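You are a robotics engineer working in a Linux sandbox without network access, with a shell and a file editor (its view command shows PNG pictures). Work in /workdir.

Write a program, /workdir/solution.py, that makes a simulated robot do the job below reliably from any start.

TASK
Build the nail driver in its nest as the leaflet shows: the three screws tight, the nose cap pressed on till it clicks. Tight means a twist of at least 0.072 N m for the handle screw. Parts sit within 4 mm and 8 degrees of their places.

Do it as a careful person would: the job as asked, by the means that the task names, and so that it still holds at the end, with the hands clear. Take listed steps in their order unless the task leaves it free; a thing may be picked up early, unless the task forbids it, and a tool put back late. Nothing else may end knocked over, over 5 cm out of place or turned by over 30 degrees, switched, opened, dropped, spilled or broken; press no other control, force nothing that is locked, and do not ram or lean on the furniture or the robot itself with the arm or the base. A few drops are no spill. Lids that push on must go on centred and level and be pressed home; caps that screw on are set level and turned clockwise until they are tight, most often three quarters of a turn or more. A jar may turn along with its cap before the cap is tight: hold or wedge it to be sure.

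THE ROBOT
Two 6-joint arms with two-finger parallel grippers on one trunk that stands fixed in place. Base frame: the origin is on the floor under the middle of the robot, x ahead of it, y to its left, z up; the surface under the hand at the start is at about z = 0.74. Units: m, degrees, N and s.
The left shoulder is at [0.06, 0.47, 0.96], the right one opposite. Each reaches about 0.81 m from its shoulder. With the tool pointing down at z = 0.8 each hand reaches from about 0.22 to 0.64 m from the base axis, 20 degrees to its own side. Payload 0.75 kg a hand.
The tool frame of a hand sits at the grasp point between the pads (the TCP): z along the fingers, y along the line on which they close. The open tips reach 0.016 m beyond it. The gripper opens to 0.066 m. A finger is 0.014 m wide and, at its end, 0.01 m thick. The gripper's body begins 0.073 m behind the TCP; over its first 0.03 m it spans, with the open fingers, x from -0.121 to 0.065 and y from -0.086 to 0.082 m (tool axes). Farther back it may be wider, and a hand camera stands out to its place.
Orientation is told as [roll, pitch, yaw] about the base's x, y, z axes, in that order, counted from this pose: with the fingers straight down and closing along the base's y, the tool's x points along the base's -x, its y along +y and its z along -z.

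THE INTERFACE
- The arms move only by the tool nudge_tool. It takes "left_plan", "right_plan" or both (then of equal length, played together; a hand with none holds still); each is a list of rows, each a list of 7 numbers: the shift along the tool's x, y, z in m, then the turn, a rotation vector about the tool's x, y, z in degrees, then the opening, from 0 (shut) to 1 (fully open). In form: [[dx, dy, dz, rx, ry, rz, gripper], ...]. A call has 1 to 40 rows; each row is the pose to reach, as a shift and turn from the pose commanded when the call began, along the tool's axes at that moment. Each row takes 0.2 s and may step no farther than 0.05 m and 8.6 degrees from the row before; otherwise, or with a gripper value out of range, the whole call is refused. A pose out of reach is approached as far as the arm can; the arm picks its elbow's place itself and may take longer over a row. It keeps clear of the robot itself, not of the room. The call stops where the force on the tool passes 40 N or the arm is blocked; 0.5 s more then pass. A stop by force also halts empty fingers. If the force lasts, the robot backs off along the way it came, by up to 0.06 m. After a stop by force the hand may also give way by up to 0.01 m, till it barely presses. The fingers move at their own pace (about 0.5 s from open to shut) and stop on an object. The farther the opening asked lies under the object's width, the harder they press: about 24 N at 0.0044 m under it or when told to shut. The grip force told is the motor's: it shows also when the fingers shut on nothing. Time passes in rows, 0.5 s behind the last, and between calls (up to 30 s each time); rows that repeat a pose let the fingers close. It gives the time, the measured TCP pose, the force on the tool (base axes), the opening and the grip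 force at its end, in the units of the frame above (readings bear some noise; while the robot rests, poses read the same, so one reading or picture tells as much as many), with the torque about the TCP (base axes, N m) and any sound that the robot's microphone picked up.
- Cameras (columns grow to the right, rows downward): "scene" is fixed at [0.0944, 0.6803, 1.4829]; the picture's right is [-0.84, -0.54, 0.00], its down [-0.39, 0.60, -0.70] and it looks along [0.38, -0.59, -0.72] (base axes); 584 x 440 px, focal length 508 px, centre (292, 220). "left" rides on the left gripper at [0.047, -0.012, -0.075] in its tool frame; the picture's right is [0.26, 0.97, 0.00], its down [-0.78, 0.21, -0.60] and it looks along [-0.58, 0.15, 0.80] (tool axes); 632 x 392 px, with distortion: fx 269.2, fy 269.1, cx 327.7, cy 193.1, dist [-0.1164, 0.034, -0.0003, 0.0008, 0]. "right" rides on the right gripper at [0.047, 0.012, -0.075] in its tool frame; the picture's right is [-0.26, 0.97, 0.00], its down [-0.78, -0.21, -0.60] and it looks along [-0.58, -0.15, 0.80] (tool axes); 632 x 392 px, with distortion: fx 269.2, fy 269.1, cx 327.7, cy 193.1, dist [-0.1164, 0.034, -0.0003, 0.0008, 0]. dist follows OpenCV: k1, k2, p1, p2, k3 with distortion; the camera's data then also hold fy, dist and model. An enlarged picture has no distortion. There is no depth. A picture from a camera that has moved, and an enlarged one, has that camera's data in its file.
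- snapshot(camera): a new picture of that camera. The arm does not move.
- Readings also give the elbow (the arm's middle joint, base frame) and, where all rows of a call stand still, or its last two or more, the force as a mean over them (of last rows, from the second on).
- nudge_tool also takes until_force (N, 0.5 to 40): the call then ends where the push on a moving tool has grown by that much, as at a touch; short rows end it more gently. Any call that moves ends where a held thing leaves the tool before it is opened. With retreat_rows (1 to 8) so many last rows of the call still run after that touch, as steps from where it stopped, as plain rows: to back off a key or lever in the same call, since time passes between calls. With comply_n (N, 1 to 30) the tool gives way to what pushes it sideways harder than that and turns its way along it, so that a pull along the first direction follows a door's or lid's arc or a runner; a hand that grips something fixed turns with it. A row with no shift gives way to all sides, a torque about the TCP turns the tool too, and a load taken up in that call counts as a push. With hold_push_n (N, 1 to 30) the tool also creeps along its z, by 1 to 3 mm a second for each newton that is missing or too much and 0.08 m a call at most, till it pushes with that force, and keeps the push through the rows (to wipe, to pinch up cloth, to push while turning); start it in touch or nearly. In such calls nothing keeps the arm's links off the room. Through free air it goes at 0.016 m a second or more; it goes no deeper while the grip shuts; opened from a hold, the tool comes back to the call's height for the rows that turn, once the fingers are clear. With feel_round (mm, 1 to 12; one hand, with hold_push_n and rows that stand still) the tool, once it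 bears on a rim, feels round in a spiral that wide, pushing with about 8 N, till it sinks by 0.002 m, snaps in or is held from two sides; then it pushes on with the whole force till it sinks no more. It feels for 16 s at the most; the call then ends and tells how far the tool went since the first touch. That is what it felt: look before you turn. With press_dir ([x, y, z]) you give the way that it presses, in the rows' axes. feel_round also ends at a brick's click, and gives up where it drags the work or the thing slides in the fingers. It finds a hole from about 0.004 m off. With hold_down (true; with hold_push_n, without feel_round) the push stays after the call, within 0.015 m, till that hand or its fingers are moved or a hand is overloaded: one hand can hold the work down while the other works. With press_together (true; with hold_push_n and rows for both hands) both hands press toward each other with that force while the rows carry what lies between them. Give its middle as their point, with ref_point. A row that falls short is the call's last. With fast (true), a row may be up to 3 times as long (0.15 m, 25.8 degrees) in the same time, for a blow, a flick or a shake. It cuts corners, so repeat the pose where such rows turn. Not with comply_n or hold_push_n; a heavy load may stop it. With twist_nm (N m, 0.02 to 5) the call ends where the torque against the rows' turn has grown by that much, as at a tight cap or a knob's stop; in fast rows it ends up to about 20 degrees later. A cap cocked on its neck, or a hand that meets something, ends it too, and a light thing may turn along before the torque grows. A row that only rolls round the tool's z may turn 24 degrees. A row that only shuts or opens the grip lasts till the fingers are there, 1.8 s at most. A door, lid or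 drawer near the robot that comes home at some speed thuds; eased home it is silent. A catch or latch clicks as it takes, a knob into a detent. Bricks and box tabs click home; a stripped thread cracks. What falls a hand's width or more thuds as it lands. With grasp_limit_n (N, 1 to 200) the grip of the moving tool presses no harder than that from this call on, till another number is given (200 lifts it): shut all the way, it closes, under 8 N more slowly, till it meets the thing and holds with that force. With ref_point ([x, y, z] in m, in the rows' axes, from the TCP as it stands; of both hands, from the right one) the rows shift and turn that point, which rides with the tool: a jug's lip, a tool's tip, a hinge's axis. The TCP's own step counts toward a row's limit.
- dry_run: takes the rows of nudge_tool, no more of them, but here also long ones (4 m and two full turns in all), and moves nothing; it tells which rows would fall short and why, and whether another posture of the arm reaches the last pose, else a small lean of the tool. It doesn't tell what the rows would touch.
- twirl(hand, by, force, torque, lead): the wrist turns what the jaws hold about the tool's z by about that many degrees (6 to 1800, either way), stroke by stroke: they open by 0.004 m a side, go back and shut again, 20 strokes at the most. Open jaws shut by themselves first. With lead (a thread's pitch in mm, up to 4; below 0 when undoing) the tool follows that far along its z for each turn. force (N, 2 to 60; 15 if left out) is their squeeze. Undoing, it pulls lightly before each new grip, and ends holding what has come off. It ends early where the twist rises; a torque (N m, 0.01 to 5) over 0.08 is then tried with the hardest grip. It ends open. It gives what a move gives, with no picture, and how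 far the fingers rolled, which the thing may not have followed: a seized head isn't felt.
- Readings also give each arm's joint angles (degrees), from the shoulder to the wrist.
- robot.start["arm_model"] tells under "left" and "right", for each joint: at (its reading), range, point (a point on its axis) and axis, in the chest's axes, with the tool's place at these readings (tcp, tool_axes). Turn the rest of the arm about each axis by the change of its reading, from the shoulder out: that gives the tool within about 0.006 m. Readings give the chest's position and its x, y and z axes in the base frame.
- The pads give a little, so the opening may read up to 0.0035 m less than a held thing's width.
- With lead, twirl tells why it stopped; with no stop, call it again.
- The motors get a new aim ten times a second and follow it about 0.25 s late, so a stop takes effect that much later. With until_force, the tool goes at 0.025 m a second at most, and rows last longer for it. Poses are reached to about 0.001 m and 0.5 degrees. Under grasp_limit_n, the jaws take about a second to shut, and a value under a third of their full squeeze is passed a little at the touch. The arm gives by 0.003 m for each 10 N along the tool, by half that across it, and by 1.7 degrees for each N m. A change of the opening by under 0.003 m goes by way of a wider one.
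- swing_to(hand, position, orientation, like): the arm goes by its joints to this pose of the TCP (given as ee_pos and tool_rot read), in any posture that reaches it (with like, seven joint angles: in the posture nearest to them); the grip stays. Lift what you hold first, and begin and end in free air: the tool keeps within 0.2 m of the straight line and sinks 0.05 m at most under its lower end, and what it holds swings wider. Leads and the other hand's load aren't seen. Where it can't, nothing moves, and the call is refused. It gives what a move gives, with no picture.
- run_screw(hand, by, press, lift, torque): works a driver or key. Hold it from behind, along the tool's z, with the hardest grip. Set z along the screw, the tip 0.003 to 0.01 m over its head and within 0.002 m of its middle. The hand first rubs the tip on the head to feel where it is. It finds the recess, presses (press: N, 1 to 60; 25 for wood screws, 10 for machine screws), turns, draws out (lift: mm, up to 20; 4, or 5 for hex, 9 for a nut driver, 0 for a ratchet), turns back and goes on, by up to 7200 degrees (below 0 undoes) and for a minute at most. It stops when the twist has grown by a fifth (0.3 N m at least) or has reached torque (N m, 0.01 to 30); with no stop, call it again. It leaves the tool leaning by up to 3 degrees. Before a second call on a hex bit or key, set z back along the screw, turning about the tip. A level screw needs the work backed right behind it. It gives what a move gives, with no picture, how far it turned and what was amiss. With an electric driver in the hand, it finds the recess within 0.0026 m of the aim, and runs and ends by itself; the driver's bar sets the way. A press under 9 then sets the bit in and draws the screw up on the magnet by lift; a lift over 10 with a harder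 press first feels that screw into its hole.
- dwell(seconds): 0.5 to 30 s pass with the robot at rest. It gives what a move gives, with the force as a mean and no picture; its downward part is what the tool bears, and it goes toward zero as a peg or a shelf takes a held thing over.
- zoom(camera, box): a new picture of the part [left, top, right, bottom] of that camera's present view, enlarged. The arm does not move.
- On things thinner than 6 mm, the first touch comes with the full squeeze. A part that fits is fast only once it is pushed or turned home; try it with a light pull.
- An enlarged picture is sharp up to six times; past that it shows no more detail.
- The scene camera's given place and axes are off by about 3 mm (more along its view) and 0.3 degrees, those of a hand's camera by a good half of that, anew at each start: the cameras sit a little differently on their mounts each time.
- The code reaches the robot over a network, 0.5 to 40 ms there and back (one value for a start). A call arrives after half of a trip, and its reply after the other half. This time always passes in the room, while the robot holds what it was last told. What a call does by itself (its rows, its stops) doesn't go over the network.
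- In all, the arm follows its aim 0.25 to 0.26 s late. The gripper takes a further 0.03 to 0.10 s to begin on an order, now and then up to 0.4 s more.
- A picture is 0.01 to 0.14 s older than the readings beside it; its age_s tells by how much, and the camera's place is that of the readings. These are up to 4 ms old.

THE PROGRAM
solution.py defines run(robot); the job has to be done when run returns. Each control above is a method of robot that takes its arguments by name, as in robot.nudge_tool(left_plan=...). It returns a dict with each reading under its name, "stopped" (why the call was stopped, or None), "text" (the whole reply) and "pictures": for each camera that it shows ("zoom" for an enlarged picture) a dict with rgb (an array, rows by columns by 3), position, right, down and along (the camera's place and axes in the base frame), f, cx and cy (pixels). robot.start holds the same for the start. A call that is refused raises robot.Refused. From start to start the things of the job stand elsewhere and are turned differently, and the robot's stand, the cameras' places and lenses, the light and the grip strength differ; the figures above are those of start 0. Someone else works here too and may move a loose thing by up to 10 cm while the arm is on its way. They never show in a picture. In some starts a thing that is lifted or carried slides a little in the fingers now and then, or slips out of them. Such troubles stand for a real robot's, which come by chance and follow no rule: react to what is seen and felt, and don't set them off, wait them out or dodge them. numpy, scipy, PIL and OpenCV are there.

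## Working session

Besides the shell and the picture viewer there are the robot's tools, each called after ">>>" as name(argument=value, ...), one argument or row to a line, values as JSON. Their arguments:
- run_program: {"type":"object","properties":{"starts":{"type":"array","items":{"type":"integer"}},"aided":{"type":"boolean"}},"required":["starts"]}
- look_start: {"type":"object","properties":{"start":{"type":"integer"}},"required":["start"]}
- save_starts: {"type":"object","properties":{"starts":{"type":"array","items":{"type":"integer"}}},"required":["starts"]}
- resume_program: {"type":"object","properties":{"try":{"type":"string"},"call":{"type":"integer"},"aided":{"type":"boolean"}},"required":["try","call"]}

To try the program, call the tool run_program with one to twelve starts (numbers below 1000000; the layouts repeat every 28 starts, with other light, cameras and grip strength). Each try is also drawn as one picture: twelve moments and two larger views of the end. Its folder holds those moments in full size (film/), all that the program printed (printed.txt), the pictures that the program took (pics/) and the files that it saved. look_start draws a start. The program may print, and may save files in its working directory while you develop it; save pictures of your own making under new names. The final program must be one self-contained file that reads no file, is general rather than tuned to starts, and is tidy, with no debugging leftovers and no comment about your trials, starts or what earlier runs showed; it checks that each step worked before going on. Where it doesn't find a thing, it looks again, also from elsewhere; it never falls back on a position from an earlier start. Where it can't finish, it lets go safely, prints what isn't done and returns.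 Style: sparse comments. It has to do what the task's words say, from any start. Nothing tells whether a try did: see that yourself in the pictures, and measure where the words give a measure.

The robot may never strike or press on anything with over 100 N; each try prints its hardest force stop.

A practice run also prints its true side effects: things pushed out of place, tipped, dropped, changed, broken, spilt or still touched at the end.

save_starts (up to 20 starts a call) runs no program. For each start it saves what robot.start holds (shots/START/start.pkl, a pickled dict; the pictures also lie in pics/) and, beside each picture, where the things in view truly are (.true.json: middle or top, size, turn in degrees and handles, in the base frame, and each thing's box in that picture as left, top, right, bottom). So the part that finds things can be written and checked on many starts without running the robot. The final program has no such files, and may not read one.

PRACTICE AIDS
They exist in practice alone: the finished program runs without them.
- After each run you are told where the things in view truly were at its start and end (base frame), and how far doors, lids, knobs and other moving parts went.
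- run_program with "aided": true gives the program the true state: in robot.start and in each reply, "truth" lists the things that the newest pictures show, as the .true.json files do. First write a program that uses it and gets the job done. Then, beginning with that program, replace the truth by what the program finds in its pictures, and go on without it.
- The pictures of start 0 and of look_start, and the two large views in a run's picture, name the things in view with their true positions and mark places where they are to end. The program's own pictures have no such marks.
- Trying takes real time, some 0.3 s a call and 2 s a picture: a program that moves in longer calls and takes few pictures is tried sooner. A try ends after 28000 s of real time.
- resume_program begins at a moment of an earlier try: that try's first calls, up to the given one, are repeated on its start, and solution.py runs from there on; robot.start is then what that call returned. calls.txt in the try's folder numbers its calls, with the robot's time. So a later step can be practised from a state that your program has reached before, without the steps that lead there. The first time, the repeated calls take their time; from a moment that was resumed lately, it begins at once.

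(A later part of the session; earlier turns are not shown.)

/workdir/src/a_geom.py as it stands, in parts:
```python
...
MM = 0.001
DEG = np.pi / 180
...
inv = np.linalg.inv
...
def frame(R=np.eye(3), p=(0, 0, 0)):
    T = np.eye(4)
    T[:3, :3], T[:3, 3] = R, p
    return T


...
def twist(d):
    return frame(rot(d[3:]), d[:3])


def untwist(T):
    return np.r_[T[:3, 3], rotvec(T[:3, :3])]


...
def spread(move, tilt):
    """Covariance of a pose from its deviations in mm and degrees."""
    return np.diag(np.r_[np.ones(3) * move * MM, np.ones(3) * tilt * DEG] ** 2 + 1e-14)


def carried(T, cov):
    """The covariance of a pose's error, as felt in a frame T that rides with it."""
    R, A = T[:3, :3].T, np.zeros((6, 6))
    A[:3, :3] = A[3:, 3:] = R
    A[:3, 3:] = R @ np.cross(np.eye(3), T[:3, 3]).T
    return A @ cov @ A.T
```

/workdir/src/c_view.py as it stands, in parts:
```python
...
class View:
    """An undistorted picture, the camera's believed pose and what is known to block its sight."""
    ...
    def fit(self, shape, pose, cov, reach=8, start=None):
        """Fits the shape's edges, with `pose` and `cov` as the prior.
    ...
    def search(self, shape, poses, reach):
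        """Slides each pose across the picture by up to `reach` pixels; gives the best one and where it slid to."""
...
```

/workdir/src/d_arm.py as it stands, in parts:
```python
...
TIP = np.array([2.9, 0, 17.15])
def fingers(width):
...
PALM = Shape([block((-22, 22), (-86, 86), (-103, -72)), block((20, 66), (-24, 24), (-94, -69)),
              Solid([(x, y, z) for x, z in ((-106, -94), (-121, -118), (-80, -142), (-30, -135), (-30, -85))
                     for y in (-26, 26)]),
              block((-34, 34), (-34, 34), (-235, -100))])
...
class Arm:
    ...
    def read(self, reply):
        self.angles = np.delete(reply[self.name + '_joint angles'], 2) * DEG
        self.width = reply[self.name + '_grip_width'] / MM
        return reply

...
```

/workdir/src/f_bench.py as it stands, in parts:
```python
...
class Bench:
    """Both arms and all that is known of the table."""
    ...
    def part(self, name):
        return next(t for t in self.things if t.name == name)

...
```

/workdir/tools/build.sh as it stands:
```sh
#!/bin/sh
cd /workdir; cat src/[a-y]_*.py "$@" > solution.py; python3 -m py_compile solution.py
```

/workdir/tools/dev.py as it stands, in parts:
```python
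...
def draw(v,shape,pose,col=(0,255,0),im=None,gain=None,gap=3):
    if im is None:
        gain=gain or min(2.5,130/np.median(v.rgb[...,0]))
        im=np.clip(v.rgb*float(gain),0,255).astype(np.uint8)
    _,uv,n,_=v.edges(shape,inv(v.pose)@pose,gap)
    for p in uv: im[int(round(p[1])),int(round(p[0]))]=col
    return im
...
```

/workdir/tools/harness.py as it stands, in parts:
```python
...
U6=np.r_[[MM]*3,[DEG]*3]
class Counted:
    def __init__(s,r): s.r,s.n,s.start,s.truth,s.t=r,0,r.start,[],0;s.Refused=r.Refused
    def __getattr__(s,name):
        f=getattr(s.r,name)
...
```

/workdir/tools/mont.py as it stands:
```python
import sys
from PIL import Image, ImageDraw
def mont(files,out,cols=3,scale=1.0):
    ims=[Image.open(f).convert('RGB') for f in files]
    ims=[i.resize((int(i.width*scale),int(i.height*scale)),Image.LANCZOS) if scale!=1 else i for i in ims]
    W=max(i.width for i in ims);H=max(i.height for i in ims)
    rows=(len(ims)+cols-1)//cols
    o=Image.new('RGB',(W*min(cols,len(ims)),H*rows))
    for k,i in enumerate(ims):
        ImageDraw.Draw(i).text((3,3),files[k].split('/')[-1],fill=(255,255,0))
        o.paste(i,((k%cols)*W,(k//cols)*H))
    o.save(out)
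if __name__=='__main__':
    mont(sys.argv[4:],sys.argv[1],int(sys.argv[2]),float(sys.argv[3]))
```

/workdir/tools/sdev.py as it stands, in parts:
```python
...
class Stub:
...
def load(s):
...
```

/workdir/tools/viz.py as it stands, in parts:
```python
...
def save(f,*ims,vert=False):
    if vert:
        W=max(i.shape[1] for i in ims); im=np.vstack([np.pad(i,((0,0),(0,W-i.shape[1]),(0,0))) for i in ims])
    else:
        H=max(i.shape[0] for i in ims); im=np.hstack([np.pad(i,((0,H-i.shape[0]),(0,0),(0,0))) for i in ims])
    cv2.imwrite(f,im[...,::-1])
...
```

>>> resume_program(
  try="015_start3",
  call=129,
  aided=true,
)

```text
start 3: the program crashed; ended at 284 s after 0 calls; force stops 0; side effects: none; picture: runs/016_start3/film.png
truly, at the start (base frame, m): pegged handle half middle [0.374, 0.23, 0.751], turned -128.0 degrees; collared nail tube middle [0.611, -0.11, 0.762], turned -14.0 degrees; brass ram middle [0.564, -0.056, 0.757], turned -15.0 degrees; ram spring middle [0.545, -0.128, 0.757], turned -15.0 degrees; nylon buffer middle [0.531, -0.181, 0.759], turned -15.0 degrees; release button middle [0.521, 0.062, 0.747], turned -110.0 degrees; button spring middle [0.52, -0.225, 0.752], turned -15.0 degrees; drilled handle half middle [0.588, 0.219, 0.749], turned -161.0 degrees; handle screw middle [0.631, -0.311, 0.754], turned -4.0 degrees; handle screw middle [0.372, -0.297, 0.754], turned 69.0 degrees; handle screw middle [0.391, -0.17, 0.754], turned -54.0 degrees; chrome nose cap middle [0.58, -0.231, 0.759], turned -14.0 degrees; electric cross screwdriver middle [0.437, -0.372, 0.899], turned -90.0 degrees; way bar (green end pushed in: it drives in; red: o middle [0.433, -0.372, 0.848], slid to 0.005 (shut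 -0.005, open 0.005); cross screwdriver middle [0.527, -0.372, 0.837], turned -90.0 degrees; screw stand middle [0.345, -0.276, 0.751], turned -92.0 degrees
truly, at the end (base frame, m): pegged handle half middle [0.419, -0.01, 0.757], turned -90.0 degrees; collared nail tube middle [0.611, -0.11, 0.762], turned -14.0 degrees; brass ram middle [0.564, -0.056, 0.757], turned -15.0 degrees; ram spring middle [0.545, -0.128, 0.757], turned -15.0 degrees; nylon buffer middle [0.531, -0.181, 0.759], turned -15.0 degrees; release button middle [0.521, 0.062, 0.747], turned -110.0 degrees; button spring middle [0.52, -0.225, 0.752], turned -15.0 degrees; drilled handle half middle [0.588, 0.219, 0.749], turned -161.0 degrees; handle screw middle [0.631, -0.311, 0.754], turned -4.0 degrees; handle screw middle [0.372, -0.297, 0.754], turned 69.0 degrees; handle screw middle [0.391, -0.17, 0.754], turned -54.0 degrees; chrome nose cap middle [0.58, -0.231, 0.759], turned -14.0 degrees; works board middle [0.575, -0.14, 0.749], turned -105.0 degrees; electric cross screwdriver middle [0.437, -0.372, 0.899], turned -90.0 degrees; screw stand middle [0.345, -0.276, 0.751], turned -92.0 degrees; cross screwdriver middle [0.527, -0.372, 0.837], turned -90.0 degrees
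truly, parts that move: way bar (green end pushed in: it drives in; red: o slides from -5 (shut) to 5 (open) mm: 5 at the start, 5 to 5 on the way, 5 at the end
Traceback (most recent call last):
  File "solution.py", line 1435, in run
    B=begin(robot,Handler)
  File "solution.py", line 1432, in begin
    DEV['robot']=robot=Counted(robot);DEV['t0']=time.time();DEV['B']=B=cls(robot);return B
                                                                       ~~~^^^^^^^
  File "solution.py", line 828, in __init__
    self.arms = self.left, self.right = Arm(robot, 'left'), Arm(robot, 'right')
                                        ~~~^^^^^^^^^^^^^^^
  File "solution.py", line 439, in __init__
    self.read(robot.start)
    ~~~~~~~~~^^^^^^^^^^^^^
  File "solution.py", line 442, in read
    self.angles = np.delete(reply[self.name + '_joint angles'], 2) * DEG
                            ~~~~~^^^^^^^^^^^^^^^^^^^^^^^^^^^^^
KeyError: 'left_joint angles'
```

```bash
cd /workdir; python3 - <<'E'
p='/workdir/tools/harness.py';s=open(p).read()
s=s.replace("s.Refused=r.Refused\n","s.Refused=r.Refused;s.start={**pickle.load(open('/workdir/shots/0/start.pkl','rb')),**r.start}\n")
open(p,'w').write(s)
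E
tools/build.sh tools/harness.py /tmp/x2.py
```

```text
(no output)
```

>>> resume_program(
  try="015_start3",
  call=129,
  aided=true,
)

```text
start 3: the program ran to its end; ended at 556 s after 159 calls; force stops 0; side effects: none; picture: runs/017_start3/film.png
truly, at the start (base frame, m): pegged handle half middle [0.374, 0.23, 0.751], turned -128.0 degrees; collared nail tube middle [0.611, -0.11, 0.762], turned -14.0 degrees; brass ram middle [0.564, -0.056, 0.757], turned -15.0 degrees; ram spring middle [0.545, -0.128, 0.757], turned -15.0 degrees; nylon buffer middle [0.531, -0.181, 0.759], turned -15.0 degrees; release button middle [0.521, 0.062, 0.747], turned -110.0 degrees; button spring middle [0.52, -0.225, 0.752], turned -15.0 degrees; drilled handle half middle [0.588, 0.219, 0.749], turned -161.0 degrees; handle screw middle [0.631, -0.311, 0.754], turned -4.0 degrees; handle screw middle [0.372, -0.297, 0.754], turned 69.0 degrees; handle screw middle [0.391, -0.17, 0.754], turned -54.0 degrees; chrome nose cap middle [0.58, -0.231, 0.759], turned -14.0 degrees; electric cross screwdriver middle [0.437, -0.372, 0.899], turned -90.0 degrees; way bar (green end pushed in: it drives in; red: o middle [0.433, -0.372, 0.848], slid to 0.005 (shut -0.005, open 0.005); cross screwdriver middle [0.527, -0.372, 0.837], turned -90.0 degrees; screw stand middle [0.345, -0.276, 0.751], turned -92.0 degrees
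truly, at the end (base frame, m): pegged handle half middle [0.42, -0.01, 0.757], turned -90.0 degrees; collared nail tube middle [0.611, -0.11, 0.762], turned -14.0 degrees; brass ram middle [0.564, -0.056, 0.757], turned -15.0 degrees; ram spring middle [0.545, -0.128, 0.757], turned -15.0 degrees; nylon buffer middle [0.531, -0.181, 0.759], turned -15.0 degrees; release button middle [0.521, 0.062, 0.747], turned -110.0 degrees; drilled handle half middle [0.42, -0.01, 0.772], turned -91.0 degrees; handle screw middle [0.356, 0.037, 0.77], turned 19.0 degrees; handle screw middle [0.457, 0.055, 0.783], turned 133.0 degrees; handle screw middle [0.433, -0.051, 0.782], turned 175.0 degrees; chrome nose cap middle [0.58, -0.231, 0.759], turned -14.0 degrees; works board middle [0.575, -0.14, 0.749], turned -105.0 degrees; screw stand middle [0.344, -0.276, 0.751], turned -92.0 degrees; rusty striker middle [0.442, 0.58, 0.792], turned -90.0 degrees; striker stand middle [0.442, 0.58, 0.76], turned -90.0 degrees; way bar (green end pushed in: it drives in; red: o middle [0.433, -0.372, 0.848], slid to 0.005 (shut -0.005, open 0.005)
truly, parts that move: way bar (green end pushed in: it drives in; red: o slides from -5 (shut) to 5 (open) mm: 5 at the start, 5 to 5 on the way, 5 at the end
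```

```bash
cd /workdir; cut -c1-250 runs/017_start3/log.txt
```

```text
129 2s PLAN ('left', np.float64(1.63), 6, 0)
131 8s sight drilled half 0.83 [ 0.57 -4.08  0.3   0.07 -0.2   0.25]
137 17s pick miss [-0.17 -0.68 -0.87]
138 18s width 31.7
142 36s servo [-1.24 -1.71 -0.35] drift [1.36 1.37 0.89]
147 46s route 0 [-0.3  -0.68 -0.12]
148 48s route 1 [-0.2  -0.78 -1.74]
149 51s route 2 [-0.93 -1.17 -3.74]
152 57s check drilled half 0.49 [ 0.38 -0.47  0.87  0.83 -0.17 -0.09]
152 57s [([0.419, -0.01, 0.757], 0, -90.0), ([0.422, -0.011, 0.775], 2, -88.0)]
152 57s CHECKPOINT top
152 57s PLAN ('right', np.float64(0.0), 6, 0)
156 69s sight screw 0.60 [-0.42  0.46  0.03 -0.05  0.03 -4.61]
158 72s pick miss [-0.04 -0.01  0.92]
159 74s width 7.8
162 83s held screw 0.63 [-1.69  0.33  1.51 -0.53 -5.99  0.07]
162 83s servo [ 0.26  3.4  -1.71] drift [ 0.18 -0.02 -0.21]
165 88s held screw 0.58 [-0.22  0.07  0.46 -0.06 -0.06  0.  ]
165 88s servo [0.58 0.02 0.64] drift [ 0.03  0.24 -0.11]
170 97s held screw 0.85 [ 0.86 -0.28 -2.61  0.6   5.91  0.  ]
170 97s off [ 0.2  -0.76 -2.29]
176 113s probe 0 [-0.23 -1.51 -6.41]
177 114s held screw 0.55 [ 0.62 -0.11 -0.6   0.37 -4.61 -0.  ]
180 119s held screw 0.73 [ 1.69  0.02  0.13 -0.06 -8.99 -0.  ]
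180 119s off [-0.56 -1.45 -0.36]
186 135s probe 1 [-0.06 -1.99 -3.55]
187 136s held screw 0.62 [-1.4   0.25  1.64 -0.05  0.01  0.08]
189 140s held screw 0.75 [ 0.57 -0.11 -0.24  0.16  1.55  0.  ]
189 140s off [ 0.16 -0.71 -0.35]
195 153s probe 2 [ 0.05 -2.06 -2.1 ]
196 154s held screw 0.53 [-0.76  0.16  0.39 -0.07  0.89  0.06]
200 167s check screw 0.47 [-3.25  0.82 -0.78 -0.25 -1.04 -0.08]
200 167s [([0.631, -0.311, 0.754], 0, -4.0), ([0.372, -0.297, 0.754], 0, 69.0), ([0.432, -0.052, 0.782], 90, 175.0), ([0.345, -0.276, 0.751], 0, -92.0), ([0.437, -0.372, 0.899], 0, -90.0), ([0.483, -0.372, 0.775], 0, -90.0), ([0.527, -0.372, 0.837], 
200 167s CHECKPOINT screw1
200 167s PLAN ('right', np.float64(1.61), 6, 0)
203 175s sight screw 0.86 [-0.43  0.8   0.1  -0.    0.   -5.07]
213 189s pick miss [-3.22 -1.35 -2.17]
214 191s width 7.9
217 204s held screw 0.62 [-1.27  0.03 -0.68 -0.04  5.63 -0.  ]
217 204s servo [3.29 3.56 2.1 ] drift [-0.6  -1.24 -1.13]
222 216s held screw 0.75 [-0.77  0.06 -0.24 -0.35  3.84 -0.08]
222 216s servo [ 0.81  0.7  -0.89] drift [-0.58 -0.96 -0.66]
228 238s held screw 0.79 [ 1.38 -0.05  0.58  0.07 -6.34  0.  ]
228 239s off [1.71 3.04 1.37]
234 264s probe 0 [-0.89 -0.25 -2.5 ]
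235 265s held screw 0.57 [ 0.83  0.15  2.09 -0.19 -6.03 -0.02]
239 281s check screw 0.38 [-0.51  1.75 -0.21 -0.84 -0.19 -0.01]
239 281s [([0.631, -0.311, 0.754], 0, -4.0), ([0.456, 0.055, 0.783], 84, 133.0), ([0.432, -0.052, 0.782], 90, 175.0), ([0.344, -0.276, 0.751], 0, -92.0)]
239 281s CHECKPOINT screw0
239 281s PLAN ('right', np.float64(0.31), 6, 0)
241 285s sight screw 0.74 [ 0.46  0.36  0.15  0.04  0.   -0.22]
249 296s pick miss [0.62 0.69 1.38]
250 297s width 7.9
253 308s held screw 0.73 [-0.91  0.06 -0.23 -0.25  5.39 -0.  ]
253 308s servo [ 1.82  2.4  -0.6 ] drift [ 0.23 -1.34 -0.29]
259 319s held screw 0.54 [-1.44  0.38  1.53 -0.55  6.15  0.14]
259 319s servo [2.04 1.4  2.11] drift [ 0.11 -0.89  0.69]
265 329s held screw 0.76 [ 1.73 -0.27 -1.41  0.17 -6.94 -0.06]
265 329s servo [ 1.9   2.68 -0.83] drift [-0.44 -1.06  0.31]
271 342s held screw 0.73 [-0.8   0.07 -0.15 -0.42  5.67  0.01]
271 342s servo [0.73 0.84 0.56] drift [-0.48 -0.83  0.45]
277 355s held screw 0.65 [-0.47 -0.07 -1.34 -0.36  4.9  -0.  ]
277 355s off [-1.13  0.12 -4.02]
283 376s probe 0 [ 8.56 11.58  7.6 ]
284 377s held screw 0.69 [ 0.66  0.17  1.72 -0.24 -7.7   0.06]
288 395s check screw 0.33 [ 4.03 -1.63 -0.8   0.76  2.18  0.08]
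288 395s [([0.356, 0.037, 0.77], 1, 19.0), ([0.457, 0.055, 0.783], 84, 133.0), ([0.433, -0.051, 0.782], 90, 175.0), ([0.344, -0.276, 0.751], 0, -92.0), ([0.437, -0.372, 0.899], 0, -90.0)]
288 395s CHECKPOINT screw2
```

```bash
cd /workdir/runs/017_start3 && python3 ../../tools/mont.py /tmp/m.png 4 0.75 v0142.png v0152.png v0156.png v0162.png v0170.png v0177.png v0187.png v0196.png v0200.png v0228.png v0235.png v0284.png
```

```text
(no output)
```

View /tmp/m.png

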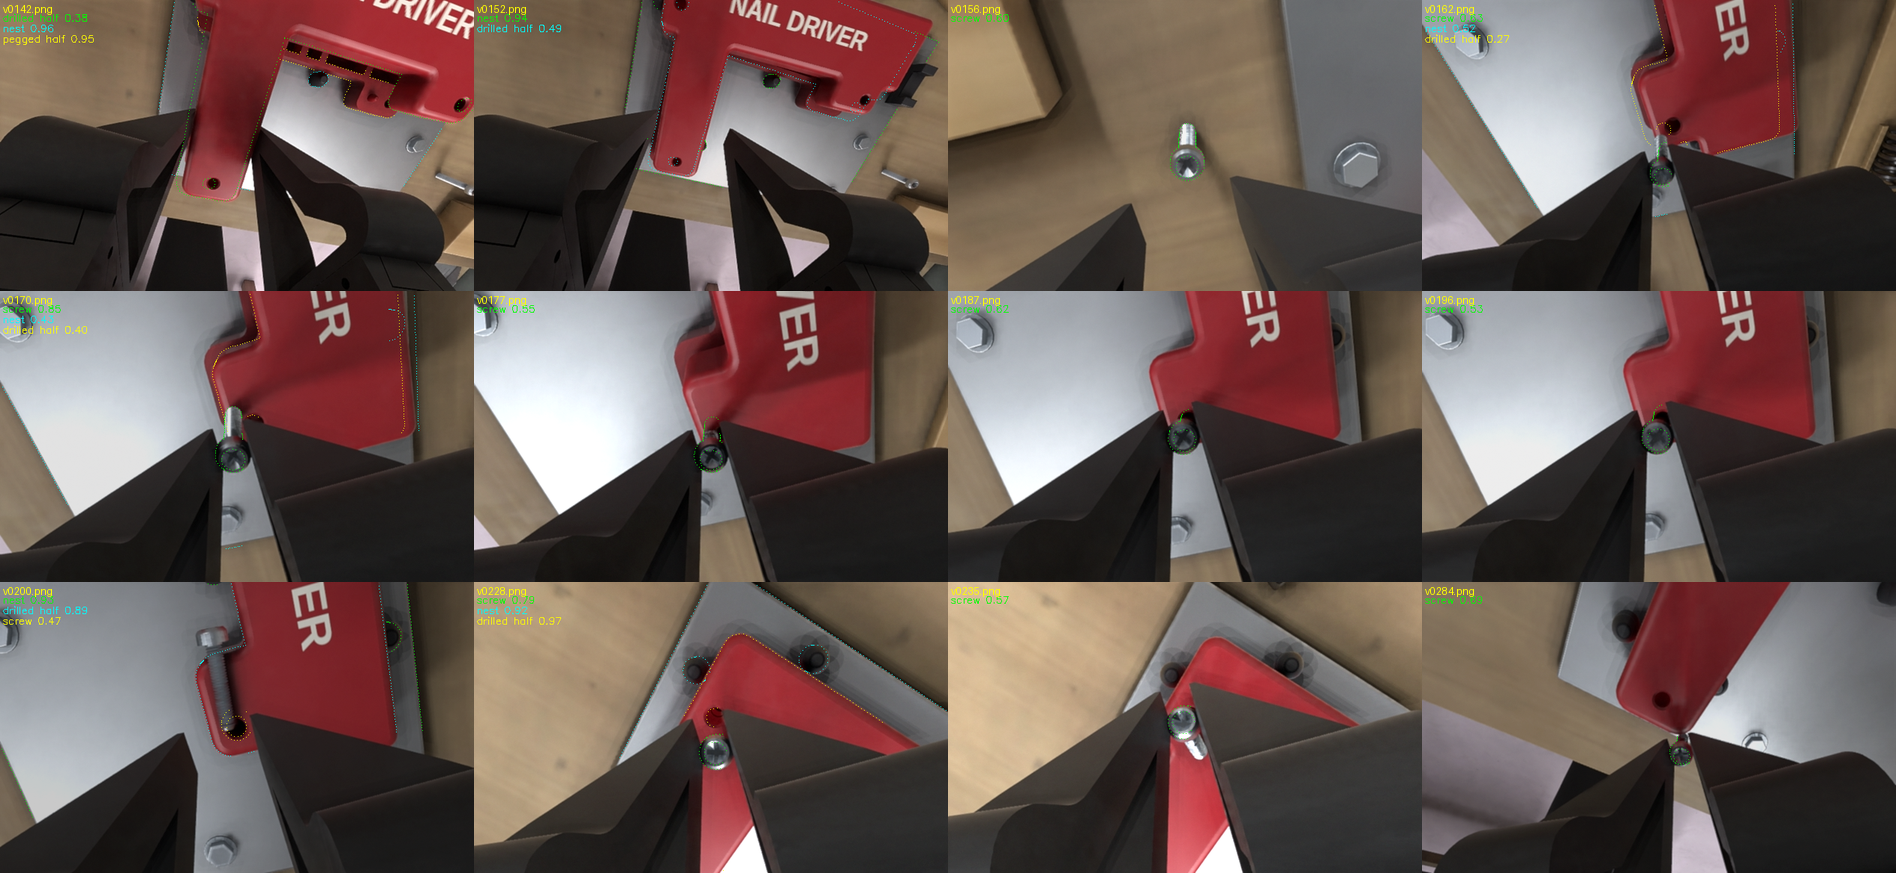

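```bash
cd /workdir
cat > tools/vdev.py <<'E'
exec(open('/workdir/tools/sdev.py').read())
BB=Bench(Stub())
def loadview(f):
    r=pickle.load(open(f,'rb'));bl=[]
    for n,T in r['blockers']:
        bl.append((BB.part(n).shape if isinstance(n,str) else (PALM if n>70 else fingers(n)),T))
    v=View(dict(rgb=cv2.imdecode(r['rgb'],1),f=r['f'],cx=r['centre'][0]+.5,cy=r['centre'][1]+.5),r['pose'],bl)
    v.rec=r;return v
E
cat > /tmp/t2.py <<'E'
exec(open('/workdir/tools/vdev.py').read())
ims=[]
for f in ('runs/017_start3/v0142.pkl','runs/015_start3/v0107.pkl'):
    v=loadview(f);name=v.rec['fits'][0][0];P=BB.part(name);hand=v.rec['blockers'][0][1];pose=v.rec['blockers'][-1][1];hold=inv(hand)@pose
    t=time.time()
    tip=frame(p=TIP*MM)
    poses=[hand@tip@twist(np.r_[0,0,0,a,b,c]*DEG)@inv(tip)@hold for a in (0,-3,3) for b in (0,-4,4,-8,8) for c in (0,-3,3)]
    _,start=v.search(P.shape,poses,12)
    seen,cov,share=v.fit(P.shape,pose,carried(inv(tip)@hold,spread([2,.5,2],[3,5,3])),6,start)
    print(name,share,untwist(inv(tip)@inv(hand)@seen@inv(hold)@tip)/U6,time.time()-t,hold[:3,:3].round(2).tolist())
    im=draw(v,P.shape,pose,(0,255,255));ims.append(draw(v,P.shape,seen,im=im))
save('/tmp/m.png',np.hstack(ims)) if 0 else cv2.imwrite('/tmp/m.png',np.hstack(ims)[...,::-1])
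E
python3 /tmp/t2.py
```

```text
drilled half 0.6168802210583332 [ 0.89  1.55 -1.52  0.48  0.65 -0.62] 0.25504446029663086 [[-0.0, 0.97, 0.26], [1.0, 0.0, 0.0], [-0.0, 0.26, -0.97]]
pegged half 0.8638408118458955 [-0.47  2.34  1.01  1.16  0.38  0.46] 0.32221198081970215 [[-0.0, -1.0, -0.0], [-1.0, 0.0, 0.0], [-0.0, 0.0, -1.0]]
```

View /tmp/m.png

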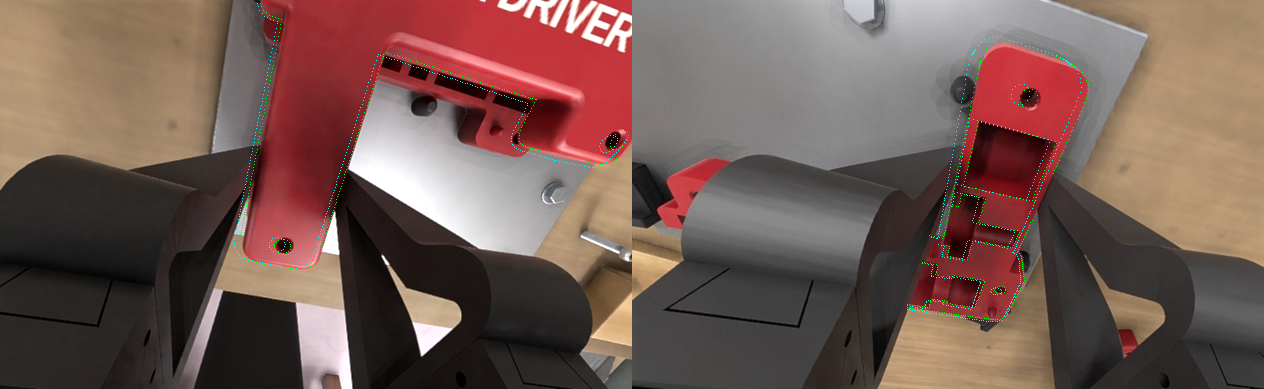

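```bash
cd /workdir; cat > /tmp/t2.py <<'E'
exec(open('/workdir/tools/vdev.py').read())
ims=[]
for f in ('runs/017_start3/v0142.pkl','runs/015_start3/v0107.pkl','runs/015_start3/v0129.pkl','runs/015_start3/v0190.pkl'):
    v=loadview(f);w,hand=v.rec['blockers'][0];F=v.blockers[0][0]
    print(w,(inv(hand)@v.pose)[:3,3]/MM)
    seen,cov,share=v.fit(F,hand,spread(2,.3),8)
    print(share,untwist(inv(hand)@seen)/U6)
    ims.append(draw(v,F,hand,(0,255,255),gain=2.5))
cv2.imwrite('/tmp/m.png',np.vstack([np.hstack(ims[:2]),np.hstack(ims[2:])])[...,::-1])
E
python3 /tmp/t2.py
```

```text
31.7 [ 47.38 -11.33 -73.19]
0.9406605587873896 [-0.11  1.03 -0.82  0.13  0.   -0.41]
31.7 [ 47.38 -11.33 -73.19]
0.9596840766233405 [-0.21  1.02 -0.41  0.18  0.01 -0.43]
37.900000000000006 [ 47.38 -11.33 -73.19]
0.9144806161527721 [-0.42  0.87  0.06  0.21  0.08 -0.51]
16.799999999999997 [ 48.25  12.6  -77.26]
0.6679276259905708 [ 0.4   0.19 -1.14  0.05 -0.04 -0.07]
```

View /tmp/m.png

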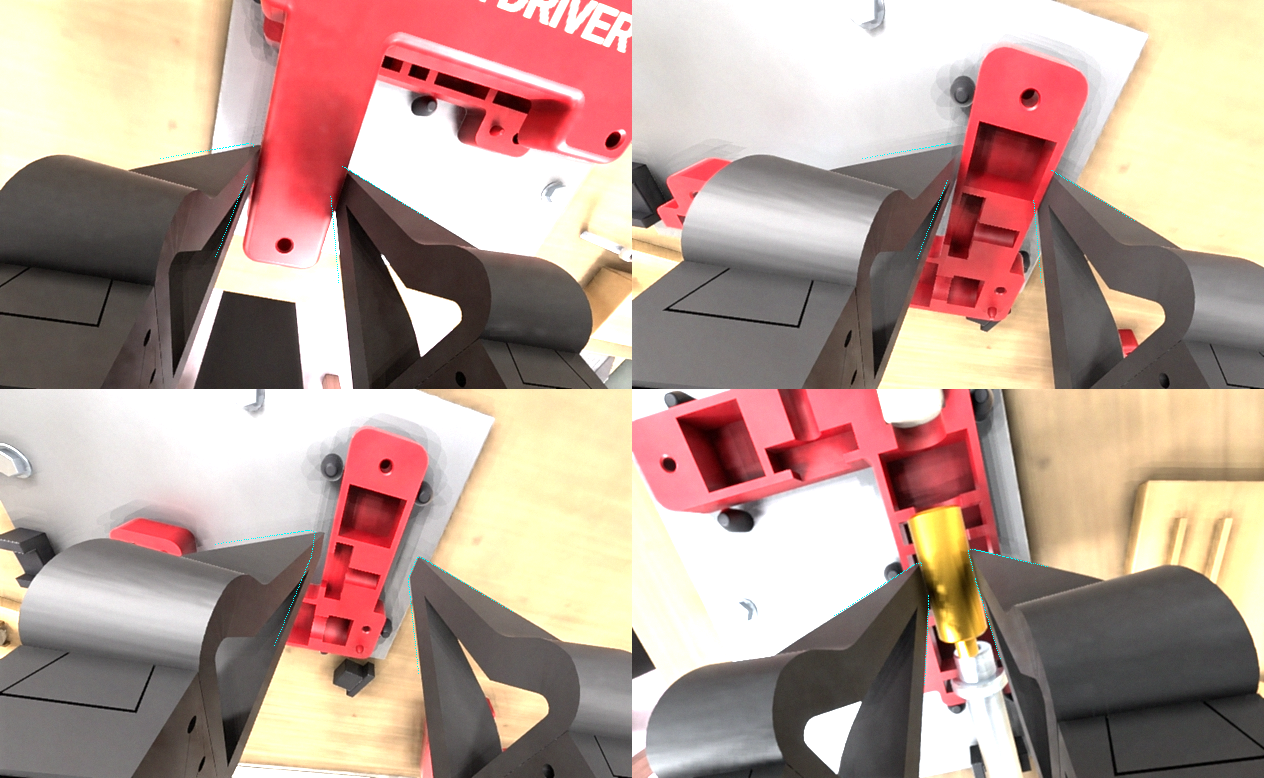

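```bash
cd /workdir; cat > /tmp/t2.py <<'E'
exec(open('/workdir/tools/vdev.py').read())
ims=[]
for f,arm in (('002',BB.left),('004',BB.right)):
    j=json.load(open(f'runs/015_start3/pics/{f}_zoom.json'));j['rgb']=cv2.imread(f'runs/015_start3/pics/{f}_zoom.png')[...,::-1]
    mount,cov=BB.mounts[arm];v=View(j,mount);F=fingers(66)
    start=v.search(F,[np.eye(4)],40)[1]
    T,cov,share=v.fit(F,np.eye(4),carried(inv(mount),cov),8,start);print(share,untwist(T)/U6,np.sqrt(np.diag(cov))/U6)
    ims.append(draw(v,F,T,gain=1.8))
cv2.imwrite('/tmp/m.png',np.hstack(ims)[...,::-1])
E
python3 /tmp/t2.py
```

```text
0.5932604606135763 [-0.31 -1.24 -1.79 -0.04  0.01  0.04] [0.08 0.09 0.25 0.14 0.15 0.16]
0.5 [-1.33  0.2  -0.57  0.06 -0.02 -0.03] [0.09 0.08 0.4  0.13 0.15 0.15]
```

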